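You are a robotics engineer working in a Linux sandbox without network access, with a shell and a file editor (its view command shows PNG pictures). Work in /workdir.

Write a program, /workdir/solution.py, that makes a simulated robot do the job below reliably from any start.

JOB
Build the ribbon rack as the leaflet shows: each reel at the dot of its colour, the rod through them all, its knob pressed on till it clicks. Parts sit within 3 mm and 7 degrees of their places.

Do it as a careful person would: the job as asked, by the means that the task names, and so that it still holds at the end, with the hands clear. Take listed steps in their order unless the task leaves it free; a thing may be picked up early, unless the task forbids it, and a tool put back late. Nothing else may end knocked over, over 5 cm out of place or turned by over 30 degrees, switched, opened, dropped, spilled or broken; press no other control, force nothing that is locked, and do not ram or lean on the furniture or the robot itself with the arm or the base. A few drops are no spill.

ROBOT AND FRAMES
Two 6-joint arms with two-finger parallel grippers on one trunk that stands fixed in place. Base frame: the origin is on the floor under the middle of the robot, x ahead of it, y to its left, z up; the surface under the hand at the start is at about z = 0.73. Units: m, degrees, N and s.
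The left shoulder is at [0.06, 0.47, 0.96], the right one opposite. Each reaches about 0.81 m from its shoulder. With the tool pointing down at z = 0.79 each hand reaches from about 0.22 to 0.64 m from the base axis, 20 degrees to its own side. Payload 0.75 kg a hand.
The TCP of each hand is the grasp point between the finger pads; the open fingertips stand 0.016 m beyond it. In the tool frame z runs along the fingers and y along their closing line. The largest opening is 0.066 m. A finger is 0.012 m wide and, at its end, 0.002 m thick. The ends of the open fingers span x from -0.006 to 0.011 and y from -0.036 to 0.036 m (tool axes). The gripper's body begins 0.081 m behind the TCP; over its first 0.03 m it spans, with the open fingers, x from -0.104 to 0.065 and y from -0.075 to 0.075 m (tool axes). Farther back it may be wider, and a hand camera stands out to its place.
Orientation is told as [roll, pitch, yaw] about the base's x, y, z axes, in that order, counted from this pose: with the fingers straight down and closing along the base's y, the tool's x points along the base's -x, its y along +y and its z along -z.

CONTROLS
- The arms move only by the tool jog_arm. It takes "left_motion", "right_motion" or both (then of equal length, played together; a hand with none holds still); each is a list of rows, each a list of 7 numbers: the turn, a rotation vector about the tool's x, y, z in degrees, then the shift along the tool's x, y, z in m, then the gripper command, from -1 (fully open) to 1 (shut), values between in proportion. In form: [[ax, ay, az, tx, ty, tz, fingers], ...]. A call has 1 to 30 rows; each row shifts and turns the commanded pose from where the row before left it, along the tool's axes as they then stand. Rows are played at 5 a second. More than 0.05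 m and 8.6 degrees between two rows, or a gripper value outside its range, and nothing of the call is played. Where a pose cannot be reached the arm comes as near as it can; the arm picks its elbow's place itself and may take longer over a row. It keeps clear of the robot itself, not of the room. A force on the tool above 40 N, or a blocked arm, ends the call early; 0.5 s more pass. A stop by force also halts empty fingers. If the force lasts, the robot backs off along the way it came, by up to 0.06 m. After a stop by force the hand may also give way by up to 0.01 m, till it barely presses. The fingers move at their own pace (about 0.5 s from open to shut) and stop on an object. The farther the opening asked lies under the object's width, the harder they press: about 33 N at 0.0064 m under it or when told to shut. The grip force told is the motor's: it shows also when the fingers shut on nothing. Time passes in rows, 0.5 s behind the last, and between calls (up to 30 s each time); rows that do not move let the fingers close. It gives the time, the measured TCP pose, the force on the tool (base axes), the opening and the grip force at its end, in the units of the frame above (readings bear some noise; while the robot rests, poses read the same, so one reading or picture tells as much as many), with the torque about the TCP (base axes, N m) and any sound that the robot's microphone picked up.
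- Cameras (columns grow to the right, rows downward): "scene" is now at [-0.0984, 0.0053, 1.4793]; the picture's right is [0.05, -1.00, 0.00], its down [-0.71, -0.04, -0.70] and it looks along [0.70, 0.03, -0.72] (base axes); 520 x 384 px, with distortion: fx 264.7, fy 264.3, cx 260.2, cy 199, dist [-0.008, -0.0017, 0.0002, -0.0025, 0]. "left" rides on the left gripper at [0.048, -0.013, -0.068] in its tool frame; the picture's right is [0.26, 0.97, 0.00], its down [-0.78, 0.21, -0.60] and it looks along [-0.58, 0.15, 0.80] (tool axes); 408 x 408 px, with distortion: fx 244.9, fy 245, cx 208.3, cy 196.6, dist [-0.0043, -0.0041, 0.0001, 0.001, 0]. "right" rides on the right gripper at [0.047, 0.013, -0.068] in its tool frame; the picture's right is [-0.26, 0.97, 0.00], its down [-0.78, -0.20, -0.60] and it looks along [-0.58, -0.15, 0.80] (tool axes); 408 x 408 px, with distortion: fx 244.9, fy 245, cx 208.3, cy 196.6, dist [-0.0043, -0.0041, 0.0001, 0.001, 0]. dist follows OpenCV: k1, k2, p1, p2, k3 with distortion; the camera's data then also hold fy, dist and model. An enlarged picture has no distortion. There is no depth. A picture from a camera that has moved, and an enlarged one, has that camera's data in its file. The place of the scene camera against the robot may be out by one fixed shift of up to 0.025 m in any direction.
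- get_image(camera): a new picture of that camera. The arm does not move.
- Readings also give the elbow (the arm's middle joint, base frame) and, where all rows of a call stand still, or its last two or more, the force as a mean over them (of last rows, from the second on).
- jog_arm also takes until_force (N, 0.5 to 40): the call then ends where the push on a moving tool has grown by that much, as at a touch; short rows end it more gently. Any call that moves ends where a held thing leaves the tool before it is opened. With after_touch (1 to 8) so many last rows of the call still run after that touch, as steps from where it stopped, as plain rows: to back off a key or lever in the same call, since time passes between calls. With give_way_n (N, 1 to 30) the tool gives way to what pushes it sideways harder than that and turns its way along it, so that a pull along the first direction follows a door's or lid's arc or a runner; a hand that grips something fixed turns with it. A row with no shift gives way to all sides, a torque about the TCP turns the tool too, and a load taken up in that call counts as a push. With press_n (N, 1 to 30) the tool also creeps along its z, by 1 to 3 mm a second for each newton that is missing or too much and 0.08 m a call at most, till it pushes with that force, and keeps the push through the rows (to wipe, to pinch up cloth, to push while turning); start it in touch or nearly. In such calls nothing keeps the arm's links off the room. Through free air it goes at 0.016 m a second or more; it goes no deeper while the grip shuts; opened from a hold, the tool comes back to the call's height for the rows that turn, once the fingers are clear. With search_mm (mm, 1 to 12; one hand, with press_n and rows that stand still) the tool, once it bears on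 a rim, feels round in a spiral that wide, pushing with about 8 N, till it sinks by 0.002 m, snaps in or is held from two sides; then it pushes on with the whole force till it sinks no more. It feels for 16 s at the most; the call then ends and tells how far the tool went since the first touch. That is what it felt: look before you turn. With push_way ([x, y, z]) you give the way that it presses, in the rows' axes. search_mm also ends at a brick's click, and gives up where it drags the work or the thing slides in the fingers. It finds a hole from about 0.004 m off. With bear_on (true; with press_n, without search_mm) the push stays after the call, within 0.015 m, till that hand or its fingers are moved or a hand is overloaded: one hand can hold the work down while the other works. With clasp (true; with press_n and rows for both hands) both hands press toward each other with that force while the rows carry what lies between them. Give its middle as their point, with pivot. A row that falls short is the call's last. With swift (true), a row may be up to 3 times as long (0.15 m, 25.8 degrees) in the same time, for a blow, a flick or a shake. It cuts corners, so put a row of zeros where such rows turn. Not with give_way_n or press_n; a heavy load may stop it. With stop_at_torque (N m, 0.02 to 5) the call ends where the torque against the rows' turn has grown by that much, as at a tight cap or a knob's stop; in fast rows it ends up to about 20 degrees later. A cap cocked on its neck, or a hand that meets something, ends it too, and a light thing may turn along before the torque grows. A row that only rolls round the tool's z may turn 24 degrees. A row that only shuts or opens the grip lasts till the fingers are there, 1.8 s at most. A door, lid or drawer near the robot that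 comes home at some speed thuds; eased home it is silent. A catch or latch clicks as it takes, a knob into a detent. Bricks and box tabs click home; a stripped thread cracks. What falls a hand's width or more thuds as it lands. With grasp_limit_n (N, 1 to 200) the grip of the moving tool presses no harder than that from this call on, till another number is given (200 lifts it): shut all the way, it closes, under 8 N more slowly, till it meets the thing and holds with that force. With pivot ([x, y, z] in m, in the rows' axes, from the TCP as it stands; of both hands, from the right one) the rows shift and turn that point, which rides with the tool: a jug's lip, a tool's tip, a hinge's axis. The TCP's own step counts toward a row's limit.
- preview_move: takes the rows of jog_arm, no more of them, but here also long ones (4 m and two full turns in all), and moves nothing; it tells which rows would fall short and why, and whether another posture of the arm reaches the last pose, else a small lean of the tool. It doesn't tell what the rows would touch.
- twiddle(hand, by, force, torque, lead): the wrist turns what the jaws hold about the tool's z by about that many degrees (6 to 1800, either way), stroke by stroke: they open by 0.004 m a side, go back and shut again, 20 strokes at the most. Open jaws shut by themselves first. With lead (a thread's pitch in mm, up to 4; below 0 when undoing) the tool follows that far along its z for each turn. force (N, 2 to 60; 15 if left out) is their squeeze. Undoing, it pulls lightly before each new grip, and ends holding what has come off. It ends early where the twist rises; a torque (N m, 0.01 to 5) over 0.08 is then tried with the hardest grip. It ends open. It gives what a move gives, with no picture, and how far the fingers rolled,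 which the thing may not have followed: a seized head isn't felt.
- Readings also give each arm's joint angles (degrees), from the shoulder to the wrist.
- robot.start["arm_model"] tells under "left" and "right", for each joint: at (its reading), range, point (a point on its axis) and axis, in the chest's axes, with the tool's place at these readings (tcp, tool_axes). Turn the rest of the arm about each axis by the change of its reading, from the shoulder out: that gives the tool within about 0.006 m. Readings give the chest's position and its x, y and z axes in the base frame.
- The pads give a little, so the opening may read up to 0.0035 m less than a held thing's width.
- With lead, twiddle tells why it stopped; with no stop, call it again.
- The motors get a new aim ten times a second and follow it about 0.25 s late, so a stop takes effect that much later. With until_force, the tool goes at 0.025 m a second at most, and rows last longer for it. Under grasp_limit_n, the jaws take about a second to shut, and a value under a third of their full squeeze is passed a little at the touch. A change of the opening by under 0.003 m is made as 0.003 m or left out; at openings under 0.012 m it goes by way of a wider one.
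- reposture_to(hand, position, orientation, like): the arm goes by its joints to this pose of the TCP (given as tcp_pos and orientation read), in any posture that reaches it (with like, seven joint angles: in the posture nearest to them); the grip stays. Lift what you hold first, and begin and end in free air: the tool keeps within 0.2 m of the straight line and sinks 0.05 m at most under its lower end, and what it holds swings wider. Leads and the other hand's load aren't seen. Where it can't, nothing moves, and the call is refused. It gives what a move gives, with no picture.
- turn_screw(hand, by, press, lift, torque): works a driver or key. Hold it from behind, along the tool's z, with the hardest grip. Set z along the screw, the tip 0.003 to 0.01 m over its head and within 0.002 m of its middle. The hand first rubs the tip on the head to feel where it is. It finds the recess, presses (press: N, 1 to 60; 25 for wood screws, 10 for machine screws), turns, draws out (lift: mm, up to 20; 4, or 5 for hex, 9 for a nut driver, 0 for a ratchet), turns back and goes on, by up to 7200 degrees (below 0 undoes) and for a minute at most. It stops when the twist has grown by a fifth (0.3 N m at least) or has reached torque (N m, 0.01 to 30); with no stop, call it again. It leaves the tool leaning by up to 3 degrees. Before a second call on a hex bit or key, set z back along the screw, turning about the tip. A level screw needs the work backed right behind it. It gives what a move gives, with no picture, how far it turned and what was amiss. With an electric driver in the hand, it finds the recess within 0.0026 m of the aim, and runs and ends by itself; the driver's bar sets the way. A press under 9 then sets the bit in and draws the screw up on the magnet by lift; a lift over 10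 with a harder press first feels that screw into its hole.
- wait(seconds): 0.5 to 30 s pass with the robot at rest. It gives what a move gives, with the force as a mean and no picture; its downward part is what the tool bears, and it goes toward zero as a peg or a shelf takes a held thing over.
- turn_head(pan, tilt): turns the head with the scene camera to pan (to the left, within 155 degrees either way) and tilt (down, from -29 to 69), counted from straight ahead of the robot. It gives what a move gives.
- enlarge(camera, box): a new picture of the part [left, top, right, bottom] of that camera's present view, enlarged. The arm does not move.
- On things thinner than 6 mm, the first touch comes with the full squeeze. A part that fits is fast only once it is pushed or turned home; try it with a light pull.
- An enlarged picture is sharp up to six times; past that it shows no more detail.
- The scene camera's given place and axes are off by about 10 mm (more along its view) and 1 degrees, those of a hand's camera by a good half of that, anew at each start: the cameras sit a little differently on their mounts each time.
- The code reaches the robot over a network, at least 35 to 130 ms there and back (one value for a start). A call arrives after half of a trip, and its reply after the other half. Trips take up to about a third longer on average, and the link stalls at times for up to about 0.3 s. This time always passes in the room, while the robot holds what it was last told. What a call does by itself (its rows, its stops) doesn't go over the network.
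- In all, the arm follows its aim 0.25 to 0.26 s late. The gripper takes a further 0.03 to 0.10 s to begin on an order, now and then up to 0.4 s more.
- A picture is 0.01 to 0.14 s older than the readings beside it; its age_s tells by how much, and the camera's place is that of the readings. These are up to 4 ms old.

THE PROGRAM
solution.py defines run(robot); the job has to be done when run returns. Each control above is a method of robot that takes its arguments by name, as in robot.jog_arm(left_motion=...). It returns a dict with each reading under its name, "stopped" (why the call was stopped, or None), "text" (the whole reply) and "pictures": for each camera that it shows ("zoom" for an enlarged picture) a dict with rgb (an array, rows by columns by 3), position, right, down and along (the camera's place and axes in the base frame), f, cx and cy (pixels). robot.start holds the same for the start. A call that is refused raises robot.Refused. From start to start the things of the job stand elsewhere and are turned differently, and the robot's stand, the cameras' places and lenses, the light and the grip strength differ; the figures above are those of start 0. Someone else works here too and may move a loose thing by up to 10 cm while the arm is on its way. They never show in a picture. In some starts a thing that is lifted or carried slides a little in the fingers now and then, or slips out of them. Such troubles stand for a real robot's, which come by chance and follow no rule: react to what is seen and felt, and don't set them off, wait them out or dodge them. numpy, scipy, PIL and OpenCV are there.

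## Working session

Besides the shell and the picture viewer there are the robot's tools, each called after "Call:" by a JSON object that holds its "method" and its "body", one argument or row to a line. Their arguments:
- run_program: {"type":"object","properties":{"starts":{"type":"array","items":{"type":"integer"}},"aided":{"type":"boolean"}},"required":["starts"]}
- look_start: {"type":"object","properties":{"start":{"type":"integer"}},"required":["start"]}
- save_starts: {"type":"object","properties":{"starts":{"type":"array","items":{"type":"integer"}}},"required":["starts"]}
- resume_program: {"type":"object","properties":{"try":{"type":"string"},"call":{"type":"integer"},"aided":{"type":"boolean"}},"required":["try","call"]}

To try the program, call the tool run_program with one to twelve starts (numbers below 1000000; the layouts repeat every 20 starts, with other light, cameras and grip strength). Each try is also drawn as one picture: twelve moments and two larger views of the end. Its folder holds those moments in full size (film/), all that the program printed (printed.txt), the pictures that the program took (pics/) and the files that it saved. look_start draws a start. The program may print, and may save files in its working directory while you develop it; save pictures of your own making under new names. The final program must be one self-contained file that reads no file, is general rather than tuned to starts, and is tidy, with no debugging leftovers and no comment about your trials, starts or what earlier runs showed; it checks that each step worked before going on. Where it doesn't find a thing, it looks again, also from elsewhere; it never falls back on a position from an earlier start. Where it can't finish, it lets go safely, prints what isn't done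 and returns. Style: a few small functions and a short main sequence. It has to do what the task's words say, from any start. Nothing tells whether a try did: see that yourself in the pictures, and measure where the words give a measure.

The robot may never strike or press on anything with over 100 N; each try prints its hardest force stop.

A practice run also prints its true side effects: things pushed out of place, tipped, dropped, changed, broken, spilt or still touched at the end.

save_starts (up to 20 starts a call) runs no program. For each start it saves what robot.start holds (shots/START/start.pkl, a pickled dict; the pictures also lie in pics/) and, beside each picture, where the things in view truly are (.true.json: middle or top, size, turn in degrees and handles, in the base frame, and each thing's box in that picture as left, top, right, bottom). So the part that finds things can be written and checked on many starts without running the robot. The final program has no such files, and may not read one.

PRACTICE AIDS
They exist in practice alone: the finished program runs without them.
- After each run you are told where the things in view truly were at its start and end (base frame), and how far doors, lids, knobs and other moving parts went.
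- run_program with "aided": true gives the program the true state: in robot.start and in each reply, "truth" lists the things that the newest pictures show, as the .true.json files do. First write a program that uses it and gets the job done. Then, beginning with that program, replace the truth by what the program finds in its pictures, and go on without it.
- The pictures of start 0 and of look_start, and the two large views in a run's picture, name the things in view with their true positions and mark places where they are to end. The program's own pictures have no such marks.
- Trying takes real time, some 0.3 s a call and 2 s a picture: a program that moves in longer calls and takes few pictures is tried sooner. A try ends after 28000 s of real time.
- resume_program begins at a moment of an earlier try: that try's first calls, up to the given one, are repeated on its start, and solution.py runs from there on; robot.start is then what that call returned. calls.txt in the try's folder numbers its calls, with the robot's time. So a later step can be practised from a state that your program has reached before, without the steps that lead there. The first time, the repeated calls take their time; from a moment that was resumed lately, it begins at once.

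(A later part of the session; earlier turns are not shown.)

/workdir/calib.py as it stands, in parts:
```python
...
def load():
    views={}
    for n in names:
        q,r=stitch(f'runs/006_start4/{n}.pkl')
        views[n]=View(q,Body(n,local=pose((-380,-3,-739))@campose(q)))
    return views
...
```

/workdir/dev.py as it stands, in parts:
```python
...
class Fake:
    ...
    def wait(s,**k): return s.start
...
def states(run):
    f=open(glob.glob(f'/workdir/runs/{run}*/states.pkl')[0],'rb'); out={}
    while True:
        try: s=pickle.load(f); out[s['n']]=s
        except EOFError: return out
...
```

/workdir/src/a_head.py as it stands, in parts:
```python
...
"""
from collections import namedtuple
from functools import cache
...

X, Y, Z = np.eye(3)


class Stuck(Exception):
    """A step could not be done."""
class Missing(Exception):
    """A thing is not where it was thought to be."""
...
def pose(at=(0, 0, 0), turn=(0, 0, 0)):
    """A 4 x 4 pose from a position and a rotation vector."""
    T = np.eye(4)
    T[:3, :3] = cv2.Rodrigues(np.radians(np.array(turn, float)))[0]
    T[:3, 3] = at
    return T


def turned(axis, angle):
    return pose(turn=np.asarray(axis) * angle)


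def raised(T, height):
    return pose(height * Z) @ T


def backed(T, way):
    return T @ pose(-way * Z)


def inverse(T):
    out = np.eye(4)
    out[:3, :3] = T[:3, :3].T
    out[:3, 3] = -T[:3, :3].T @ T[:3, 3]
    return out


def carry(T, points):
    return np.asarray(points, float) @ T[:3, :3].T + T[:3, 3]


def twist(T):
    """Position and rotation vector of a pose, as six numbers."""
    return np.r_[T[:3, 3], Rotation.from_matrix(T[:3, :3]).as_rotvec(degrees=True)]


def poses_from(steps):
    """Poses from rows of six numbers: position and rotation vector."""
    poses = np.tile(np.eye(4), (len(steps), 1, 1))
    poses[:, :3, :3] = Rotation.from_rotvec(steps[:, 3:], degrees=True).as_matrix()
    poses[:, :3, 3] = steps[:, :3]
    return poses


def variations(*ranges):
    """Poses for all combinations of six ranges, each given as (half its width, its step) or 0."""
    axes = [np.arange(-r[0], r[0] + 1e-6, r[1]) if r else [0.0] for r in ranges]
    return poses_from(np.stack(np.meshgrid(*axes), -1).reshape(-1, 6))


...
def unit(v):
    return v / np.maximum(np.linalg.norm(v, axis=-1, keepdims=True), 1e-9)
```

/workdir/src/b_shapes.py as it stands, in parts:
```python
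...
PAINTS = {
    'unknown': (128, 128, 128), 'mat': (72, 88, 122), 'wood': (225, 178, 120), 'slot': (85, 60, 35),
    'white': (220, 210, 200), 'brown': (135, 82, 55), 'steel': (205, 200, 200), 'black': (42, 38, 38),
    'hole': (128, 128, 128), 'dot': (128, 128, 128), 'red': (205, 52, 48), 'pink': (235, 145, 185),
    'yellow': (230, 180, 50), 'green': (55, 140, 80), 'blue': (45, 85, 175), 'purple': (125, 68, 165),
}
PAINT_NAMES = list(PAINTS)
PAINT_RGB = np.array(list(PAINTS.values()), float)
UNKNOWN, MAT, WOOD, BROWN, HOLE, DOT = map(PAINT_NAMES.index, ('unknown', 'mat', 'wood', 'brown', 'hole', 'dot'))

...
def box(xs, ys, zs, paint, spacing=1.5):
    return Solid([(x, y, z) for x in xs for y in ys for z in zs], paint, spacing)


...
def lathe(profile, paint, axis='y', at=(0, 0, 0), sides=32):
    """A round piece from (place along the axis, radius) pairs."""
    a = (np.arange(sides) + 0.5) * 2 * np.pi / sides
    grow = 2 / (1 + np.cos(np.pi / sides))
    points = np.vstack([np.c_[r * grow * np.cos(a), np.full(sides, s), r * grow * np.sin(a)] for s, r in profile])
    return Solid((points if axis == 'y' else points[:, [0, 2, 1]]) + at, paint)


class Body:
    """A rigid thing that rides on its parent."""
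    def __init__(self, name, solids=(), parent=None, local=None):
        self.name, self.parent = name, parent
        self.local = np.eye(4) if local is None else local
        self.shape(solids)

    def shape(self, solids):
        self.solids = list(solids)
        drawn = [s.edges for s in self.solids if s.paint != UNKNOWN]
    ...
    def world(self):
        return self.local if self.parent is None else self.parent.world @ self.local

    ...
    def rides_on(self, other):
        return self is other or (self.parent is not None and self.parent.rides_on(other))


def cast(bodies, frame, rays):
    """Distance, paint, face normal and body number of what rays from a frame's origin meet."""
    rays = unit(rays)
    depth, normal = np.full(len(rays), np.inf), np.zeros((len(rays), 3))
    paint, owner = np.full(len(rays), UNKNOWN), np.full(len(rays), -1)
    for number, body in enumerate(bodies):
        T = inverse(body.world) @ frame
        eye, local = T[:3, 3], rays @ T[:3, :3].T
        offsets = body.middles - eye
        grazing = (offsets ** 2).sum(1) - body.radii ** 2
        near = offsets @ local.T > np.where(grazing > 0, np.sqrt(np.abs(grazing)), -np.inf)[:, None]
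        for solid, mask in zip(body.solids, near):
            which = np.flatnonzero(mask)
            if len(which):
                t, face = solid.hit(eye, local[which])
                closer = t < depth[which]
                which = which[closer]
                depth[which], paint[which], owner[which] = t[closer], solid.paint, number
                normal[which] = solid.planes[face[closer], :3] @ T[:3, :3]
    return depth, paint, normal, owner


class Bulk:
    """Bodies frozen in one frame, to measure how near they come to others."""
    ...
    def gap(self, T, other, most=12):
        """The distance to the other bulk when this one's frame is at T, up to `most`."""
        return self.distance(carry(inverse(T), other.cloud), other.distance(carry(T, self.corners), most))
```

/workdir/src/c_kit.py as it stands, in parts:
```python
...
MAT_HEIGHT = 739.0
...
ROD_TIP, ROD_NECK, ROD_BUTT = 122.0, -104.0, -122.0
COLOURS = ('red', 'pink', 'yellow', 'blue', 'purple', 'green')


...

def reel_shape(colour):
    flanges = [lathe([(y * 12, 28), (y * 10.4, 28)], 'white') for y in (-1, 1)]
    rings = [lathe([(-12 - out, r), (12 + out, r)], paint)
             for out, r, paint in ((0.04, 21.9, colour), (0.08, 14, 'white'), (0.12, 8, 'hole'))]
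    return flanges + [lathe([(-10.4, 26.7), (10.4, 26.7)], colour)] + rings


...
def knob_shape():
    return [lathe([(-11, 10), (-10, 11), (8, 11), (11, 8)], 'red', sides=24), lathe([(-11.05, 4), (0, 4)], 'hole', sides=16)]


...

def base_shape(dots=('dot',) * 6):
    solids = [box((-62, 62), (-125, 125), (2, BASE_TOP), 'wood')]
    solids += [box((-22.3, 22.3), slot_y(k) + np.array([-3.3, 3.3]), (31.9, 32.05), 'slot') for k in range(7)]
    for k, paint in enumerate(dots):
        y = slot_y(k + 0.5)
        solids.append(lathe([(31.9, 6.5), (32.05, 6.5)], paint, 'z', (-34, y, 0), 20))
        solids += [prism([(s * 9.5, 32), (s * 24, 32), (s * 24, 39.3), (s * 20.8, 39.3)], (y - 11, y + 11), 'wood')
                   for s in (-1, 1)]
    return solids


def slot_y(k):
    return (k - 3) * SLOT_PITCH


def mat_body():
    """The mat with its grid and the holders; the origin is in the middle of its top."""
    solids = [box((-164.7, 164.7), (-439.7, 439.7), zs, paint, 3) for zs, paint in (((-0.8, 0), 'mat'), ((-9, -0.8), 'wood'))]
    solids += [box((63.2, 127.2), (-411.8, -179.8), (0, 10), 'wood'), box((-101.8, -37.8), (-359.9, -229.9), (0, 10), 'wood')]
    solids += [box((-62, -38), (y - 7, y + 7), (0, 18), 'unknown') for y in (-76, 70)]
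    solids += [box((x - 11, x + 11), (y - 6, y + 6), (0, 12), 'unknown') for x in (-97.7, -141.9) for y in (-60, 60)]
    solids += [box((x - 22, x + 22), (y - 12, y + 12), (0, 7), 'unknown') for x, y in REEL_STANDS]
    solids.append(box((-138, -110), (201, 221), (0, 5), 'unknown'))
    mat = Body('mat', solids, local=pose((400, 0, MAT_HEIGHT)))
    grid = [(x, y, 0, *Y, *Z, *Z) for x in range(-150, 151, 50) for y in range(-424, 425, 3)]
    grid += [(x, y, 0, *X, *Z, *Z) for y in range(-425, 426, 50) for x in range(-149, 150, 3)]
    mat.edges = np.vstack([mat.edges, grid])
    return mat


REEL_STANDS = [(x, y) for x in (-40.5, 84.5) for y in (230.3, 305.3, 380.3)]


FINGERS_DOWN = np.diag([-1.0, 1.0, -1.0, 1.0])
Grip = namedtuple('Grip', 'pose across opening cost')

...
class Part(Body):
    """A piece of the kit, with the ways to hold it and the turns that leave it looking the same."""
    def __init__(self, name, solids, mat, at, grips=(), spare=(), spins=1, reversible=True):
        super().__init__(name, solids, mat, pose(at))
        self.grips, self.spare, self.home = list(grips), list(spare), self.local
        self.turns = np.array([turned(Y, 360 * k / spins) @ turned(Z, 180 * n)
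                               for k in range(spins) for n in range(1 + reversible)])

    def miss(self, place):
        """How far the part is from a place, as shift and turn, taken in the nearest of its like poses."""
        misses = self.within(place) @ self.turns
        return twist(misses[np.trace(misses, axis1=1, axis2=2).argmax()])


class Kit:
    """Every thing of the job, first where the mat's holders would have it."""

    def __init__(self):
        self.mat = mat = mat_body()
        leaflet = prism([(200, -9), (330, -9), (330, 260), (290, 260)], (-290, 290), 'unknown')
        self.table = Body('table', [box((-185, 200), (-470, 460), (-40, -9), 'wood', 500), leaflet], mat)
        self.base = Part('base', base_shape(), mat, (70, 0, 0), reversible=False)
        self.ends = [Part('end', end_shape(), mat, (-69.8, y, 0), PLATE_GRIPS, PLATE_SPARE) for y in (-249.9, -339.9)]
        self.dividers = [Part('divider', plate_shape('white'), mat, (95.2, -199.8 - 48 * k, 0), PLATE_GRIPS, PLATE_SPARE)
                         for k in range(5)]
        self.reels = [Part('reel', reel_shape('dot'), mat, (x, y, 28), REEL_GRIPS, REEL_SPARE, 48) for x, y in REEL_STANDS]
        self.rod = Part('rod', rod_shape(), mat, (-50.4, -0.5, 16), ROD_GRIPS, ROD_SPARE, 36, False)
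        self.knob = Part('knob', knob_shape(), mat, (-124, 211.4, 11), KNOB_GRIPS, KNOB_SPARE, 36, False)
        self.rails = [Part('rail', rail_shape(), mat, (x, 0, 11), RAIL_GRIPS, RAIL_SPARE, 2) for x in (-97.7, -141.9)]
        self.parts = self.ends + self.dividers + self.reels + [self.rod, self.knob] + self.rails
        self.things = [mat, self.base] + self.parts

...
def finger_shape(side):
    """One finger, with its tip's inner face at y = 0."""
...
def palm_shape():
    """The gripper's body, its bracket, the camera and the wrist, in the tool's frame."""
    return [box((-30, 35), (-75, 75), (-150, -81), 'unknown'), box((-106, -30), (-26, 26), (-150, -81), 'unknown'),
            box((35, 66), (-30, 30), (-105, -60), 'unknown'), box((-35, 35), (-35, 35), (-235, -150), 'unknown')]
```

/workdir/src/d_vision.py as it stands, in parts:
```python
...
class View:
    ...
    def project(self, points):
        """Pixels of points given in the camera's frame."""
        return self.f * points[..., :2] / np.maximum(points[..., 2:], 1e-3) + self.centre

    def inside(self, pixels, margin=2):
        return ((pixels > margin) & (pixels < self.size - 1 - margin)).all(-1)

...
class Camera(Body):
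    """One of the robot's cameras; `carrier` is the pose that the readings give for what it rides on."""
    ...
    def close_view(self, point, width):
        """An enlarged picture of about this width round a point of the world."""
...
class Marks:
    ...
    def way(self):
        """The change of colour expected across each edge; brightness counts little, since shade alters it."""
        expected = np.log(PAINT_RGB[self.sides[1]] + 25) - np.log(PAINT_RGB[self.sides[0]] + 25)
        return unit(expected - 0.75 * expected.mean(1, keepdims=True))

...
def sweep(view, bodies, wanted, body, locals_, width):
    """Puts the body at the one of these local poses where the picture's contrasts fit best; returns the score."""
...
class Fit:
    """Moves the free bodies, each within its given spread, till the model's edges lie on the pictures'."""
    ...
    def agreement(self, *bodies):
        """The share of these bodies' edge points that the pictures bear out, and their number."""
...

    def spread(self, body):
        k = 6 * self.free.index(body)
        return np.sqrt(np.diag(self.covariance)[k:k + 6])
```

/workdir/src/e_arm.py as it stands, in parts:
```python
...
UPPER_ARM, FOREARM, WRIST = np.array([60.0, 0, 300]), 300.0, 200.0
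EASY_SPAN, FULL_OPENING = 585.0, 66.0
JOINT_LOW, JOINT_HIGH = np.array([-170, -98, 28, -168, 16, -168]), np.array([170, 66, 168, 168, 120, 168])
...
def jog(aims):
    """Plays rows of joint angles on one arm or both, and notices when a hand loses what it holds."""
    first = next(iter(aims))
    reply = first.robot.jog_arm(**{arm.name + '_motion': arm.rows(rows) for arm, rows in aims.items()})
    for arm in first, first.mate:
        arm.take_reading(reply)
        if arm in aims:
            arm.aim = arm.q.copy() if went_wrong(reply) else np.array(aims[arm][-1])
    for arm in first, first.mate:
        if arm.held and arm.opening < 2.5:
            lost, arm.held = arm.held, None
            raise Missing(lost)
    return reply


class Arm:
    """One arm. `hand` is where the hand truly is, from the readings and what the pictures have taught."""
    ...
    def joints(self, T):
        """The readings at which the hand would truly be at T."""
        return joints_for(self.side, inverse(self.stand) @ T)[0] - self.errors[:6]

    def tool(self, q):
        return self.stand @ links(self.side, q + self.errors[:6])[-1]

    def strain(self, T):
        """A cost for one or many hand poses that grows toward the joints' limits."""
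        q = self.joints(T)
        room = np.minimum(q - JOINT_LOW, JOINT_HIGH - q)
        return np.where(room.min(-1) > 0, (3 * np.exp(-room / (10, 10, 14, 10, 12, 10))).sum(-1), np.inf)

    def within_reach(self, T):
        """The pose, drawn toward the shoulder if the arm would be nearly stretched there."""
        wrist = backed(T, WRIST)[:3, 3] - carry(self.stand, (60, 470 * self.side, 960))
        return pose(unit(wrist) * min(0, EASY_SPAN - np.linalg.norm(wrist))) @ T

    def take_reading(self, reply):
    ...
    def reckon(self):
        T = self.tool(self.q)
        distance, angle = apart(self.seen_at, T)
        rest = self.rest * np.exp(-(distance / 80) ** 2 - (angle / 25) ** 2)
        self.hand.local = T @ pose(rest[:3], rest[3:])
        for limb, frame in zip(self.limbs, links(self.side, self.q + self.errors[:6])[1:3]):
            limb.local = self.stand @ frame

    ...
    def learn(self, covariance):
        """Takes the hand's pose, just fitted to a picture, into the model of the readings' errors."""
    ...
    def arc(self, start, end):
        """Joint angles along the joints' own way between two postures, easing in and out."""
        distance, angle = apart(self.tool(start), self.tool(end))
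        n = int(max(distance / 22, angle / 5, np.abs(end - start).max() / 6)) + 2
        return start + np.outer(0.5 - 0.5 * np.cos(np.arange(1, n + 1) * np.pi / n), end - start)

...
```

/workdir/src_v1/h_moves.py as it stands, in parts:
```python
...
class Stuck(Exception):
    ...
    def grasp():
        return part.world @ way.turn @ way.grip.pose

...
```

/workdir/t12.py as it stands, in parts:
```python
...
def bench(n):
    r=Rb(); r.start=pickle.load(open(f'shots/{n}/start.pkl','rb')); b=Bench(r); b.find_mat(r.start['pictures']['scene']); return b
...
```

View /workdir/pics/m1.png

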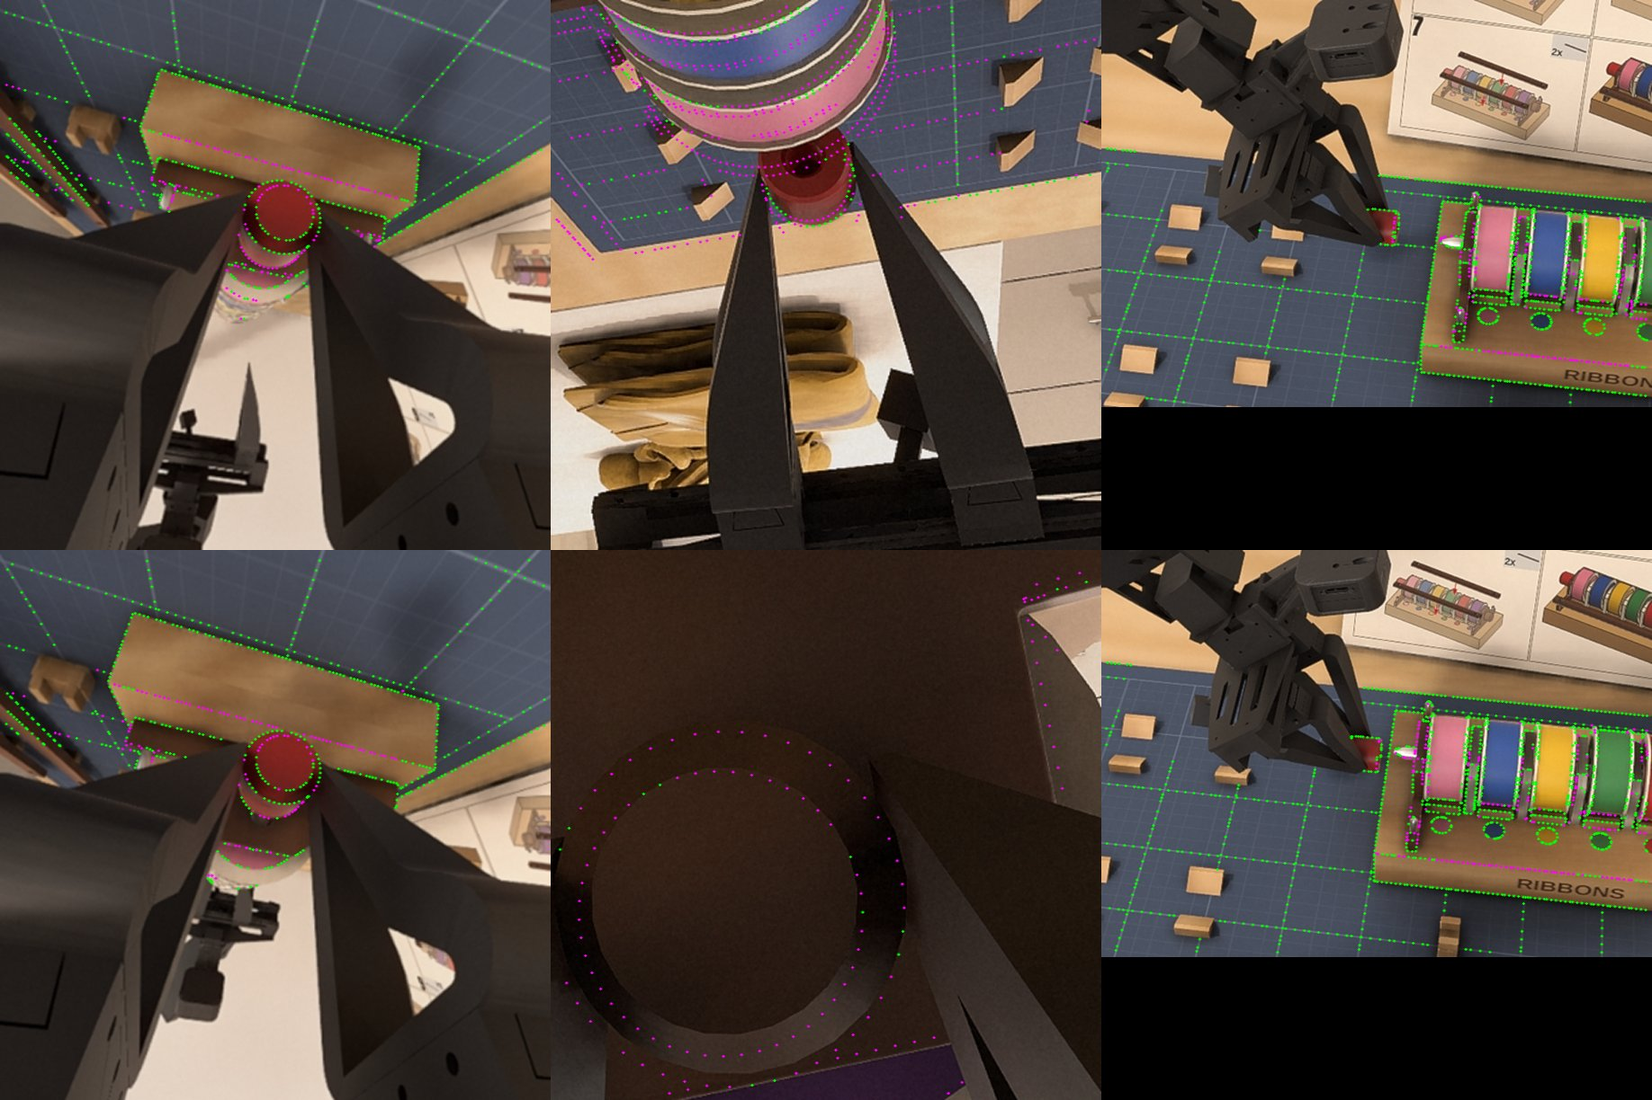

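```bash
cd /workdir && cat > t19.py <<'EOF'
import json,glob,re,os,numpy as np,pickle
run='/workdir/runs/026_start7'
fs=sorted(glob.glob(run+'/pics/*.png'),key=lambda f:int(re.findall(r'\d+',os.path.basename(f))[0]))
f=open(run+'/states.pkl','rb'); S={}
while True:
    try: s=pickle.load(f); S[s['n']]=s
    except EOFError: break
first=[k for k,f in enumerate(fs[:8]) if 'left' in f and 'right' in fs[k+1] and 'scene' in fs[k+2]][0]
last={}
for n,s in S.items():
    for k,c in enumerate(s['cams']):
        j=json.load(open(fs[first+s['pic']+k][:-4]+'.json'))
        p=np.array(j['position'])*1000; a=np.array(j['along'])
        if k>0 and c!='scene' and c in last:
            d=np.linalg.norm(p-last[c][0]); e=np.degrees(np.linalg.norm(a-last[c][1]))
            if d>0.4 or e>0.1: print(n,c,'moved %.1f mm %.2f deg since'%(d,e),last[c][2])
        if k==0: last[c]=(p,a,n)
EOF
python3 t19.py; grep -n "" runs/026_start7/calls.txt | sed -n 648,668p | cut -c1-160
```

```text
18 left moved 2.5 mm 0.14 deg since 14
19 left moved 2.6 mm 0.16 deg since 14
20 left moved 3.1 mm 0.23 deg since 14
21 left moved 3.3 mm 0.25 deg since 14
26 left moved 12.1 mm 0.74 deg since 22
27 left moved 12.1 mm 0.74 deg since 22
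28 left moved 12.4 mm 0.74 deg since 22
29 left moved 12.1 mm 0.74 deg since 22
34 left moved 1.8 mm 0.14 deg since 30
35 left moved 2.0 mm 0.16 deg since 30
36 left moved 2.3 mm 0.22 deg since 30
37 left moved 2.6 mm 0.26 deg since 30
42 left moved 2.7 mm 0.20 deg since 38
43 left moved 2.8 mm 0.20 deg since 38
44 left moved 3.0 mm 0.18 deg since 38
45 left moved 3.1 mm 0.17 deg since 38
50 left moved 2.2 mm 0.59 deg since 46
51 left moved 2.3 mm 0.59 deg since 46
52 left moved 2.5 mm 0.58 deg since 46
53 left moved 2.6 mm 0.58 deg since 46
58 left moved 2.0 mm 0.13 deg since 54
59 left moved 2.1 mm 0.12 deg since 54
60 left moved 2.3 mm 0.09 deg since 54
61 left moved 2.4 mm 0.09 deg since 54
66 left moved 1.8 mm 0.24 deg since 62
67 left moved 1.9 mm 0.23 deg since 62
68 left moved 2.0 mm 0.22 deg since 62
69 left moved 2.0 mm 0.22 deg since 62
74 right moved 3.0 mm 0.18 deg since 70
75 right moved 3.1 mm 0.19 deg since 70
76 right moved 3.8 mm 0.24 deg since 70
77 right moved 4.0 mm 0.24 deg since 70
78 right moved 4.2 mm 0.26 deg since 70
83 left moved 2.1 mm 0.04 deg since 79
84 left moved 2.3 mm 0.05 deg since 79
85 left moved 2.8 mm 0.12 deg since 79
86 left moved 3.0 mm 0.14 deg since 79
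87 left moved 3.2 mm 0.16 deg since 79
92 right moved 2.2 mm 0.13 deg since 88
93 right moved 2.4 mm 0.15 deg since 88
94 right moved 3.1 mm 0.23 deg since 88
95 right moved 3.3 mm 0.25 deg since 88
96 right moved 3.5 mm 0.28 deg since 88
101 left moved 2.0 mm 0.03 deg since 97
102 left moved 2.2 mm 0.04 deg since 97
103 left moved 2.6 mm 0.09 deg since 97
104 left moved 2.7 mm 0.11 deg since 97
105 left moved 2.9 mm 0.13 deg since 97
110 right moved 2.2 mm 0.13 deg since 106
111 right moved 2.4 mm 0.14 deg since 106
112 right moved 3.0 mm 0.17 deg since 106
113 right moved 3.1 mm 0.19 deg since 106
114 right moved 3.3 mm 0.20 deg since 106
119 right moved 2.2 mm 0.10 deg since 115
120 right moved 2.3 mm 0.09 deg since 115
121 right moved 2.4 mm 0.08 deg since 115
122 right moved 2.5 mm 0.08 deg since 115
123 right moved 2.5 mm 0.07 deg since 115
128 right moved 2.1 mm 0.05 deg since 124
129 right moved 2.2 mm 0.06 deg since 124
130 right moved 2.4 mm 0.09 deg since 124
131 right moved 2.5 mm 0.09 deg since 124
132 right moved 2.5 mm 0.10 deg since 124
137 right moved 1.7 mm 0.06 deg since 133
138 right moved 1.7 mm 0.06 deg since 133
139 right moved 1.8 mm 0.09 deg since 133
140 right moved 1.9 mm 0.09 deg since 133
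141 right moved 1.9 mm 0.10 deg since 133
146 left moved 2.6 mm 0.03 deg since 142
149 left moved 0.8 mm 0.11 deg since 147
150 left moved 0.8 mm 0.12 deg since 147
151 left moved 1.0 mm 0.12 deg since 147
153 left moved 0.5 mm 0.03 deg since 152
154 left moved 1.2 mm 0.06 deg since 152
155 left moved 1.8 mm 0.10 deg since 152
156 left moved 2.5 mm 0.15 deg since 152
157 left moved 2.9 mm 0.20 deg since 152
158 left moved 3.2 mm 0.24 deg since 152
159 left moved 3.6 mm 0.28 deg since 152
164 right moved 4.0 mm 0.38 deg since 160
169 right moved 0.7 mm 0.26 deg since 167
170 right moved 30.0 mm 0.42 deg since 167
175 left moved 2.3 mm 0.11 deg since 171
176 left moved 2.6 mm 0.12 deg since 171
177 left moved 3.2 mm 0.18 deg since 171
178 left moved 3.6 mm 0.22 deg since 171
179 left moved 3.9 mm 0.25 deg since 171
180 left moved 4.0 mm 0.27 deg since 171
181 left moved 4.2 mm 0.28 deg since 171
182 left moved 4.7 mm 0.33 deg since 171
183 left moved 4.8 mm 0.36 deg since 171
188 left moved 0.8 mm 0.07 deg since 184
189 left moved 0.8 mm 0.08 deg since 184
190 left moved 1.0 mm 0.10 deg since 184
191 left moved 1.0 mm 0.11 deg since 184
192 left moved 1.1 mm 0.12 deg since 184
193 left moved 1.2 mm 0.13 deg since 184
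194 left moved 1.3 mm 0.15 deg since 184
195 left moved 1.3 mm 0.15 deg since 184
196 left moved 1.4 mm 0.16 deg since 184
648:648 813.1 s jog_arm
649:649 813.2 s get_image
650:650 813.5 s enlarge
651:651 816.3 s jog_arm
652:652 816.5 s get_image
653:653 820.1 s jog_arm
654:654 820.2 s get_image
655:655 822.4 s jog_arm
656:656 822.5 s get_image
657:657 824.7 s jog_arm
658:658 825.9 s jog_arm
659:659 826.0 s get_image
660:660 828.0 s jog_arm
661:661 829.5 s jog_arm
662:662 832.2 s jog_arm
663:663 832.4 s get_image
664:664 832.7 s enlarge
665:665 832.8 s enlarge
666:666 837.6 s jog_arm
667:667 837.7 s get_image
668:668 840.0 s jog_arm
```

```bash
cd /workdir
python3 - <<'EOF'
import re
def sub(f,a,b,n=1):
    s=open(f).read(); assert a in s,(f,a); open(f,'w').write(s.replace(a,b) if n==0 else s.replace(a,b,n))
sub('src/a_head.py',"X, Y, Z = np.eye(3)\n","X, Y, Z = np.eye(3)\nRANDOM = np.random.default_rng(0)\n")
sub('src/a_head.py',"from collections import namedtuple","from collections import Counter, namedtuple")
f='src/b_shapes.py'
sub(f,"PAINT_RGB = np.array(list(PAINTS.values()), float)\nUNKNOWN, MAT, WOOD, BROWN, HOLE, DOT = map(PAINT_NAMES.index, ('unknown', 'mat', 'wood', 'brown', 'hole', 'dot'))",
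"PAINT_LOGS = np.log(np.array(list(PAINTS.values())) + 25)\nUNKNOWN, HOLE, DOT, MAT, WOOD, BROWN, BLACK = range(7)")
sub(f,"""    'unknown': (128, 128, 128), 'mat': (72, 88, 122), 'wood': (225, 178, 120), 'slot': (85, 60, 35),
    'white': (220, 210, 200), 'brown': (135, 82, 55), 'steel': (205, 200, 200), 'black': (42, 38, 38),
    'hole': (128, 128, 128), 'dot': (128, 128, 128), 'red': (205, 52, 48), 'pink': (235, 145, 185),
""","""    'unknown': (128, 128, 128), 'hole': (128, 128, 128), 'dot': (128, 128, 128), 'mat': (72, 88, 122),
    'wood': (225, 178, 120), 'brown': (135, 82, 55), 'black': (42, 38, 38), 'slot': (85, 60, 35),
    'white': (220, 210, 200), 'steel': (205, 200, 200), 'red': (205, 52, 48), 'pink': (235, 145, 185),
""")
sub(f,"""        self.local = np.eye(4) if local is None else local
        self.shape(solids)

    def shape(self, solids):
""","""        self.local = np.eye(4) if local is None else local
""")
sub(f,'"""Distance, paint, face normal and body number of what rays from a frame\'s origin meet."""','"""Distance, paint, face normal and id of the solids that rays from a frame\'s origin meet."""')
sub(f,"np.full(len(rays), -1)\n    for number, body in enumerate(bodies):","np.zeros(len(rays), np.int64)\n    for body in bodies:")
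sub(f,"solid.paint, number","solid.paint, id(solid)")
f='src/d_vision.py'
sub(f,"np.log(PAINT_RGB[self.sides[1]] + 25) - np.log(PAINT_RGB[self.sides[0]] + 25)","PAINT_LOGS[self.sides[1]] - PAINT_LOGS[self.sides[0]]")
sub(f,"""    def spread(self, body):
        k = 6 * self.free.index(body)
        return np.sqrt(np.diag(self.covariance)[k:k + 6])
""","""    def denies(self, body):
        \"\"\"Whether the pictures should show the body, and don't.\"\"\"
        share, total = self.agreement(body)
        return share * total < 0.4 * total - 5


class Sighting:
    \"\"\"A picture's colours set against those that the model expects, kept as they were when it was taken.\"\"\"

    def __init__(self, view, bodies):
        self.view, self.back = view, inverse(view.camera.world)
        log = np.log(cv2.GaussianBlur(view.rgb, (0, 0), 0.7)[::2, ::2] + 25)
        pixels = 2.0 * np.argwhere(np.ones(log.shape[:2]))[:, ::-1]
        depth, paint, _, solid = view.cast(bodies, pixels)
        self.depth, self.paint, self.solid = (a.reshape(log.shape[:2]) for a in (depth, paint, solid))
        off = log[:, :, None] - PAINT_LOGS
        tints = [np.median(off[self.paint == p, p], 0) for p in (MAT, WOOD) if (self.paint == p).sum() > 200]
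        off -= np.mean(tints or [0], 0)
        self.unlike = np.linalg.norm(off - 0.7 * off.mean(-1, keepdims=True), axis=-1)
        usual = np.take_along_axis(self.unlike, self.paint[..., None], 2)
        usual = np.minimum(np.minimum(usual, self.unlike[..., [BLACK]]), 0.45)
        self.evidence = np.clip((usual - self.unlike) / 0.15, -1, 1) * (self.paint > DOT)[..., None]

    def support(self, skin, poses):
        \"\"\"How well the picture bears out a part, given by points of its skin, at each of these poses.\"\"\"
        T = (self.back @ poses).astype(np.float32)
        turns = T[:, :3, :3].transpose(0, 2, 1)
        at = skin[:, :3] @ turns + T[:, None, :3, 3]
        distance = np.linalg.norm(at, axis=2)
        facing = np.maximum(0, -(skin[:, 3:6] @ turns * at).sum(2) / distance)
        pixel = self.view.project(at)
        column, row = np.moveaxis(np.clip(pixel / 2 + 0.5, 0, self.view.size // 2 - 1).astype(int), 2, 0)
        shows = self.view.inside(pixel) & (distance < self.depth[row, column] + 3)
        return (facing * shows * self.evidence[row, column, skin[:, 6].astype(int)]).mean(1) * 4

    def hints(self, skin, turns):
        \"\"\"Poses with these turns that put some point of the skin on a likely pixel, resting on what is behind it.\"\"\"
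        likely = np.maximum(self.evidence[..., np.unique(skin[:, 6]).astype(int)].max(2), 0) * (self.depth < 1500)
        likely = (cv2.blur(likely, (3, 3)) ** 3 * likely).ravel() + 1e-9
        row, column = np.divmod(RANDOM.choice(len(likely), len(turns), p=likely / likely.sum()), self.depth.shape[1])
        eye = inverse(self.back)[:3, 3]
        rays = unit(np.c_[(2 * np.c_[column, row] - self.view.centre) / self.view.f, np.ones(len(row))]) @ self.back[:3, :3]
        points = skin[:200, :3] @ turns[:, :3, :3].transpose(0, 2, 1)
        chosen = points[np.arange(len(turns)), RANDOM.integers(200, size=len(turns))]
        height = chosen[:, 2] - points[..., 2].min(1)
        reach = np.minimum(self.depth[row, column], 1500) - height / np.maximum(-rays[:, 2], 0.2)
        poses = turns.copy()
        poses[:, :3, 3] = eye + rays * reach[:, None] - chosen
        return poses
""")
f='src/c_kit.py'
sub(f,"def reel_shape(colour):","def reel_shape():")
sub(f,"(0.04, 21.9, colour)","(0.04, 21.9, 'dot')")
sub(f,"(10.4, 26.7)], colour)]","(10.4, 26.7)], 'dot')]")
sub(f,"reel_shape('dot')","reel_shape()")
sub(f,"""    return [lathe([(-11, 10), (-10, 11), (8, 11), (11, 8)], 'red', sides=24), lathe([(-11.05, 4), (0, 4)], 'hole', sides=16)]""",
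"""    return [lathe([(-11, 10), (-10, 11), (8, 11), (11, 8)], 'red', sides=24),
            lathe([(-11.05, 3.7), (0, 3.7)], 'black', sides=16)]""")
sub(f,"def base_shape(dots=('dot',) * 6):","def base_shape():")
sub(f,"    for k, paint in enumerate(dots):\n        y = slot_y(k + 0.5)\n","    for y in slot_y(np.arange(6) + 0.5):\n")
sub(f,"(32.05, 6.5)], paint,","(32.05, 6.5)], 'dot',")
s=open(f).read()
a=s.index("def mat_body():"); b=s.index("FINGERS_DOWN = ")
s=s[:a]+'''def mat_body():
    """The mat with its grid; the origin is in the middle of its top."""
    layers = ((-0.8, 0), 'mat'), ((-9, -0.8), 'wood')
    mat = Body('mat', [box((-164.7, 164.7), (-439.7, 439.7), zs, paint, 3) for zs, paint in layers],
               local=pose((400, 0, MAT_HEIGHT)))
    grid = [(x, y, 0, *Y, *Z, *Z) for x in range(-150, 151, 50) for y in range(-424, 425, 3)]
    grid += [(x, y, 0, *X, *Z, *Z) for y in range(-425, 426, 50) for x in range(-149, 150, 3)]
    mat.edges = np.vstack([mat.edges, grid])
    return mat


def holders_shape():
    solids = [box((63.2, 127.2), (-411.8, -179.8), (0, 10), 'wood'), box((-101.8, -37.8), (-359.9, -229.9), (0, 10), 'wood')]
    solids += [box((-62, -38), (y - 7, y + 7), (0, 18), 'unknown') for y in (-76, 70)]
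    solids += [box((x - 11, x + 11), (y - 6, y + 6), (0, 12), 'unknown') for x in (-97.7, -141.9) for y in (-60, 60)]
    solids += [box((x - 22, x + 22), (y - 12, y + 12), (0, 7), 'unknown') for x, y in REEL_STANDS]
    return solids + [box((-138, -110), (201, 221), (0, 5), 'unknown')]


'''+s[b:]
s=s.replace("COLOURS = ('red', 'pink', 'yellow', 'blue', 'purple', 'green')\n","REEL_STANDS = [(x, y) for x in (-40.5, 84.5) for y in (230.3, 305.3, 380.3)]\nCOLOURS = [PAINT_NAMES.index(name) for name in ('red', 'pink', 'yellow', 'blue', 'purple', 'green')]\n")
s=s.replace("        self.base = Part(","        self.holders = Body('holders', holders_shape(), mat)\n        self.base = Part(")
s=s.replace("self.things = [mat, self.base] + self.parts","self.things = [mat, self.holders, self.base] + self.parts")
s=s.replace("self.grips, self.spare, self.home = list(grips), list(spare), self.local\n","self.grips, self.spare = list(grips), list(spare)\n        self.corners = np.vstack([solid.corners for solid in solids])\n        self.middle, self.size = (self.corners.min(0) + self.corners.max(0)) / 2, np.ptp(self.corners, axis=0).max()\n")
s=s.replace('''        return twist(misses[np.trace(misses, axis1=1, axis2=2).argmax()])
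''','''        return twist(misses[np.trace(misses, axis1=1, axis2=2).argmax()])

    def sits(self, place, shift=4.0, turn=7.0):
        miss = np.abs(self.miss(place))
        return miss[:3].max() < shift and miss[3:].max() < turn

    def skin(self):
        """Points spread over the part's surface, each with its normal and its paint."""
        alone, rows = [Body(self.name, self.solids)], []
        for turn in Rotation.random(120, RANDOM).as_rotvec(degrees=True):
            frame = pose(self.middle, turn) @ pose(-3000 * Z)
            rays = unit(np.c_[RANDOM.uniform(-0.6, 0.6, (1500, 2)) * self.size, np.full(1500, 3000)])
            depth, paint, normal, _ = cast(alone, frame, rays)
            hit = paint > DOT
            rows.append(np.c_[carry(frame, rays[hit] * depth[hit, None]), normal[hit] @ frame[:3, :3].T, paint[hit]])
        return RANDOM.permutation(np.vstack(rows))[:4000].astype(np.float32)
''')
open(f,'w').write(s)
f='src/e_arm.py'
sub(f,"""        if arm.held and arm.opening < 2.5:
""","""        if arm.held and (arm.opening < 2.5 or f'{arm.name} hand): the held thing left' in str(reply['stopped'])):
""")
EOF
cat > src/f_eyes.py <<'EOF'
# ---------------------------------------------------------------- looking

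TRUNK = Body('trunk', [box((-200, 165), (-560, 560), (700, 835), 'unknown', 500)])

# How far a body may have shifted and turned along its own axes since it was last seen.
RESTING, SLIDING = [1.5, 1.5, 1.5, 1, 1, 1], [1.5, 1.5, 0, 0, 0, 0.7]
IN_HAND, STEADY = [1.5, 0.4, 1.5, 1, 2, 1], [0.5, 0.5, 0.5, 0.1, 0.1, 0.1]


class Bench:
    """The robot, the kit and what is known of where everything is."""

    def __init__(self, robot):
        self.kit = Kit()
        reading = robot.wait(seconds=0.5)
        self.left, self.right = self.arms = Arm(robot, 'left', 1, reading), Arm(robot, 'right', -1, reading)
        self.left.mate, self.right.mate = self.right, self.left
        self.head = Camera(robot, 'scene')
        self.views, self.lost = [], []

    @property
    def things(self):
        return [thing for thing in self.kit.things if thing not in self.lost]

    @property
    def bodies(self):
        return [self.kit.table] + self.things + [body for arm in self.arms for body in arm.bodies + arm.limbs]

    def surroundings(self, *but):
        return Bulk([body for body in [TRUNK, self.kit.table] + self.things if body not in but])

    def find_mat(self):
        """Sweeps the head's picture for the mat; returns whether its edges bear the pose out."""
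        kit, view = self.kit, self.head.view()
        fixed = [kit.mat, kit.holders]
        around = pose((400, 0, MAT_HEIGHT)) @ variations((160, 10), (200, 10), 0, 0, 0, (8, 4))
        sweep(view, [kit.table] + fixed, fixed, kit.mat, around, 4)
        free = {kit.mat: [20, 20, 0, 0, 0, 3], self.head: [3, 3, 10, 1, 1, 1]}
        return Fit([view], [kit.table] + kit.things, free, fixed, (7, 4, 3)).agreement()[0] > 0.4

    def find_base(self):
        """Sweeps a closer picture for the base; returns whether its edges bear the pose out."""
        base, before = self.kit.base, self.kit.base.local
        rack = [thing for thing in self.things if thing.rides_on(base)]
        view = self.head.close_view(base.world[:3, 3], 650)
        Fit([view], self.bodies, {self.head: [1, 1, 1, 0.2, 0.2, 0.2]}, [self.kit.mat, self.kit.holders], (7, 4, 3))
        for shifts, turns, width in ((120, 5), (36, 4), 4), ((12, 1.5), (6, 1), 2.5):
            sweep(view, self.bodies, rack, base, base.local @ variations(shifts, shifts, 0, 0, 0, turns), width)
        share, total = Fit([view], self.bodies, {base: [5, 5, 0, 0, 0, 3]}, rack, (7, 4, 3)).agreement(base)
        if share < 0.65 or total < 40:
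            base.local = before
        return base.local is not before

    def calibrate(self, arm):
        """Finds how the hand's camera sits from the outline of the fingers; returns whether they were clearly seen."""
        walls = [box((-900, 900), (-900, 900), (300, 310), 'white', 500), box((-310, -300), (-900, 900), (-900, 900), 'white', 500)]
        scene, view = arm.fingers + [Body('backdrop', walls, arm.hand)], arm.camera.view()
        given, tries = arm.camera.local, []
        for shift in np.r_[[(0, 0, 0)], 5 * np.eye(3), -5 * np.eye(3)]:
            arm.camera.local = pose(shift) @ given
            fit = Fit([view], scene, {arm.camera: [6, 6, 6, 0.5, 0.5, 0.5]}, arm.fingers, (20, 12, 7, 4, 3))
            tries.append((fit.agreement()[0], arm.camera.local))
        agreement, arm.camera.local = max(tries, key=lambda t: t[0])
        return agreement > 0.6

    def look(self, arm, free=None, closely=()):
        """Fits the hand and the free things to a new picture and to close views, given as (camera, point, width)."""
        view, spread = arm.camera.view(), arm.spread()
        if spread[3:].max() > 1.5:
            turns = arm.camera.local @ variations(0, 0, 0, (10, 1), (10, 1), (6, 2)) @ inverse(arm.camera.local)
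            sweep(view, self.bodies, self.things, arm.hand, arm.hand.local @ turns, 5)
        self.views = [view] + [camera.close_view(point, width) for camera, point, width in closely]
        carriers = {arm.hand: spread, **{camera.parent or camera: STEADY for camera, _, _ in closely}}
        Fit(self.views, self.bodies, carriers, [thing for thing in self.things if thing is not arm.held], (12, 7))
        carriers[arm.hand] = np.minimum(spread, 2)
        fit = Fit(self.views, self.bodies, {**carriers, **(free or {})}, self.things, (7, 4, 3))
        if arm.held and arm.grasp in (free or ()) and fit.agreement(arm.held)[0] < 0.5:
            fit = self.regain(arm, fit, {**carriers, **free})
        if fit.agreement()[0] > 0.5:
            arm.learn(fit.covariance[:6, :6])
        else:
            arm.reckon()
        return fit

    def regain(self, arm, fit, free):
        """Searches for a held part that may have slid between the fingers; returns the better fit."""
        before = {body: body.local for body in free}
        slides = variations((12, 1.5), 0, (12, 1.5), 0, (30, 2), 0) @ arm.grasp.local
        share, tries = fit.agreement(arm.held)[0], []
        for view in self.views:
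            sweep(view, self.bodies, [arm.held], arm.grasp, slides, 3)
            tries.append((Fit(self.views, self.bodies, free, self.things, (7, 4, 3)), {body: body.local for body in free}))
            tries[-1] += tries[-1][0].agreement(arm.held)
            for body in free:
                body.local = before[body]
        better, locals_, new_share, total = max(tries, key=lambda t: t[2])
        if new_share < share + 0.2 or total < 30:
            return fit
        for body in free:
            body.local = locals_[body]
        return better

    def check(self, arm, free, closely=()):
        """Looks, and raises Missing if the base or another of the free things is not there."""
        before = {body: body.local for body in free}
        fit = self.look(arm, free, closely)
        for thing in self.things:
            if thing in free and fit.denies(thing):
                thing.local = before[thing]
                raise Missing(thing)
        return fit


def likely_poses(part, skin, sightings, guesses):
    """The poses of a part that the sightings bear out best, climbing from the guesses and from random hints."""

    def support(poses, points):
        return sum(sighting.support(skin[:points], poses) for sighting in sightings)

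    faces = poses_from(np.c_[np.zeros((24, 3)), Rotation.create_group('O').as_rotvec(degrees=True)])
    seeds = []
    for sighting in sightings:
        yaws = poses_from(np.outer(RANDOM.uniform(0, 360, 2500), np.eye(6)[5]))
        seeds.append(sighting.hints(skin, yaws @ faces[RANDOM.integers(24, size=2500)]))
    seeds = np.vstack(seeds)
    poses = np.vstack([guesses, distinct(part, seeds[np.argsort(-support(seeds, 60))[:600]], 40)])
    to_middle = pose(part.middle)
    for scale in np.geomspace(6, 0.5, 14):
        steps = RANDOM.normal(size=(len(poses), 24, 6)) * (RANDOM.random((len(poses), 24, 6)) < 0.6)
        steps[:, 0] = 0
        steps *= scale * np.r_[1, 1, 1, np.full(3, 130 / part.size)]
        tries = poses[:, None] @ to_middle @ poses_from(steps.reshape(-1, 6)).reshape(-1, 24, 4, 4) @ inverse(to_middle)
        scores = support(tries.reshape(-1, 4, 4), int(150 + 150 / scale)).reshape(-1, 24)
        poses = tries[np.arange(len(poses)), scores.argmax(1)]
    return distinct(part, poses[np.argsort(-support(poses, 2000))], 6)


def distinct(part, poses, most):
    """The first of these poses, leaving out those that look like an earlier one."""
    kept = poses[:1]
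    for T in poses[1:]:
        misses = (np.linalg.inv(kept) @ T)[:, None] @ part.turns
        alike = (np.trace(misses, axis1=2, axis2=3) > 3.9) & (np.linalg.norm(misses[..., :3, 3], axis=2) < 10)
        if not alike.any():
            kept = np.vstack([kept, [T]])
        if len(kept) == most:
            break
    return kept


def confirm(bench, part, skin, sightings, poses):
    """Fits the part's edges from each of these poses and keeps the best; returns whether it is beyond doubt."""
    tries = []
    for T in poses:
        part.local = inverse(part.parent.world) @ T
        share, total = Fit(bench.views, bench.bodies + [part], {part: [4, 4, 4, 4, 4, 4]}, [part]).agreement()
        support = np.mean([sighting.support(skin, part.world[None])[0] for sighting in sightings])
        tries.append((share * total / (total + 30) + support, share, total, part.local))
    _, share, total, part.local = max(tries, key=lambda t: t[0])
    part.local = raised(part.local, max(0, -carry(part.local, part.corners)[:, 2].min()))
    return share > 0.5 and total > 30


EOF
cat > src/g_plan.py <<'EOF'
# ---------------------------------------------------------------- choosing grips and ways

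Way = namedtuple('Way', 'cost arm grip turn place')


@cache
def hand_bulks(opening):
    fingers = [Body('finger', finger_shape(s), local=pose(s * opening / 2 * Y)) for s in (-1, 1)]
    return Bulk(fingers), Bulk([Body('palm', palm_shape())])


def stance(arm, poses, opening, others):
    """The cost and the number of the best of these hand poses that is in reach and touches nothing."""
    fingers, palm = hand_bulks(opening)
    costs = np.where(poses[:, 2, 2] < -0.2, arm.strain(poses), np.inf) + 0.5 * np.abs(poses[:, 2, 1])
    best = np.inf, 0
    for k in np.argsort(costs):
        if costs[k] >= best[0]:
            break
        room = palm.gap(poses[k], others)
        if room > 2:
            room = min(room, 2.5 * fingers.gap(poses[k], others, 5))
        if room > 2 and costs[k] + 6 / room - 0.5 < best[0]:
            best = costs[k] + 6 / room - 0.5, k
    return best


def first_leg(bench, part, goal, stops, grips, spare=()):
    """The first leg of the easiest way to the goal, by stops where the part changes hands or grips if need be."""
    others, places = bench.surroundings(part), [part, goal, *stops]
    holds = [(arm, grip, n >= len(grips)) for arm in bench.arms if not arm.held for n, grip in enumerate([*grips, *spare])]
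    stances = np.array([[stance(arm, place.world @ part.turns @ grip.pose, grip.opening, others)
                         for arm, grip, _ in holds] for place in places])
    extra = [[np.inf if is_spare and place.parent is bench.kit.base else grip.cost + 1.5 for _, grip, is_spare in holds]
             for place in places]
    legs = stances[:, None, :, 0] + (stances[..., 0] + extra)[None]
    legs[:, 0] = np.inf
    to_go = np.where(np.arange(len(places)) == 1, 0, np.inf)
    for _ in range(4):
        to_go = np.minimum(to_go, (legs.min(2) + to_go).min(1))
    costs = legs[0] + to_go[:, None]
    place, hold = np.unravel_index(costs.argmin(), costs.shape)
    return Way(costs.min(), *holds[hold][:2], part.turns[int(stances[0, hold, 1])], places[place])


def clearings(bench, part):
    """Free places on the mat where the part can stand, or a plate can lie."""
    kit = bench.kit
    bulk, others = Bulk([part], part.world), bench.surroundings(part, kit.mat, kit.table)
    rests = [np.eye(4)] + [turned(X, 90)] * (part in kit.ends + kit.dividers)
    turns = [turned(Z, yaw) @ rest for rest in rests for yaw in range(0, 360, 45)]
    places = []
    for T in distinct(part, np.array(turns), len(turns)):
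        middle, low = carry(T, part.middle), carry(T, part.corners)[:, 2].min()
        for x, y in [(x, y) for x in (-105, 12) for y in (-370, -290, -170, 170, 290, 370)]:
            place = Body('place', (), kit.mat, pose((x - middle[0], y - middle[1], -low)) @ T)
            if bulk.gap(place.world, others) >= 12 and (np.abs(carry(place.local, part.corners)) < (165, 440, 99)).all():
                places.append(place)
    return places


def plan(bench, part, goal, stops):
    """How to take the part next and where to set it; one that lies awkwardly goes by way of the mat."""
    way = first_leg(bench, part, goal, stops, part.grips)
    if way.cost > 14:
        way = first_leg(bench, part, goal, stops + clearings(bench, part), part.grips, part.spare)
    if way.cost == np.inf:
        raise Stuck(f'no hand can bring the {part.name} to its place')
    return way


def clear_path(bench, arm, T):
    """Joint angles along the lowest way to T that keeps the hand and its load clear."""
    moving = arm.bodies + ([arm.held] if arm.held else [])
    hand, others = Bulk(moving, arm.hand.world), Bulk([b for b in bench.bodies + [TRUNK] if b not in moving + arm.limbs])
    needed = min(hand.gap(P, others, 20) for P in (arm.hand.local, T)) * 0.8
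    paths = []
    for lift in (0, 25, 50, 80, 120, 170):
        stops = [raised(arm.hand.local, lift), raised(T, lift), T] if lift else [T]
        stops = [arm.q] + [arm.joints(arm.within_reach(P)) for P in stops]
        path = np.vstack([arm.arc(a, b) for a, b in zip(stops, stops[1:])])
        room = min(hand.gap(arm.tool(q), others, 20) for q in np.vstack([path, (path[1:] + path[:-1]) / 2]))
        paths.append((room, path))
        if room >= needed:
            break
    return max(paths, key=lambda path: path[0])[1]


EOF
python3 - <<'EOF'
f='/workdir/src/e_arm.py'
s=open(f).read()
a='''        """The pose, drawn toward the shoulder if the arm would be nearly stretched there."""
        wrist = backed(T, WRIST)[:3, 3] - carry(self.stand, (60, 470 * self.side, 960))
        return pose(unit(wrist) * min(0, EASY_SPAN - np.linalg.norm(wrist))) @ T
'''
b='''        """The pose, drawn toward the shoulder if the arm would be nearly stretched there, and within the joints' limits."""
        wrist = backed(T, WRIST)[:3, 3] - carry(self.stand, (60, 470 * self.side, 960))
        T = pose(unit(wrist) * min(0, EASY_SPAN - np.linalg.norm(wrist))) @ T
        return self.tool(np.clip(self.joints(T), JOINT_LOW, JOINT_HIGH))
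'''
assert a in s; open(f,'w').write(s.replace(a,b))
EOF
tail -c 200 src/e_arm.py | cat -A | tail -5; tail -c 100 src/d_vision.py | cat -A | tail -4
```

```text
       return start + np.outer(0.5 - 0.5 * np.cos(np.arange(1, n + 1) * np.pi / n), end - start)$
$
    def set_fingers(self, width):$
        self.width = width$
        return self.play([self.aim] * 2)$
        poses[:, :3, 3] = eye + rays * reach[:, None] - chosen$
        return poses$
$
$
```

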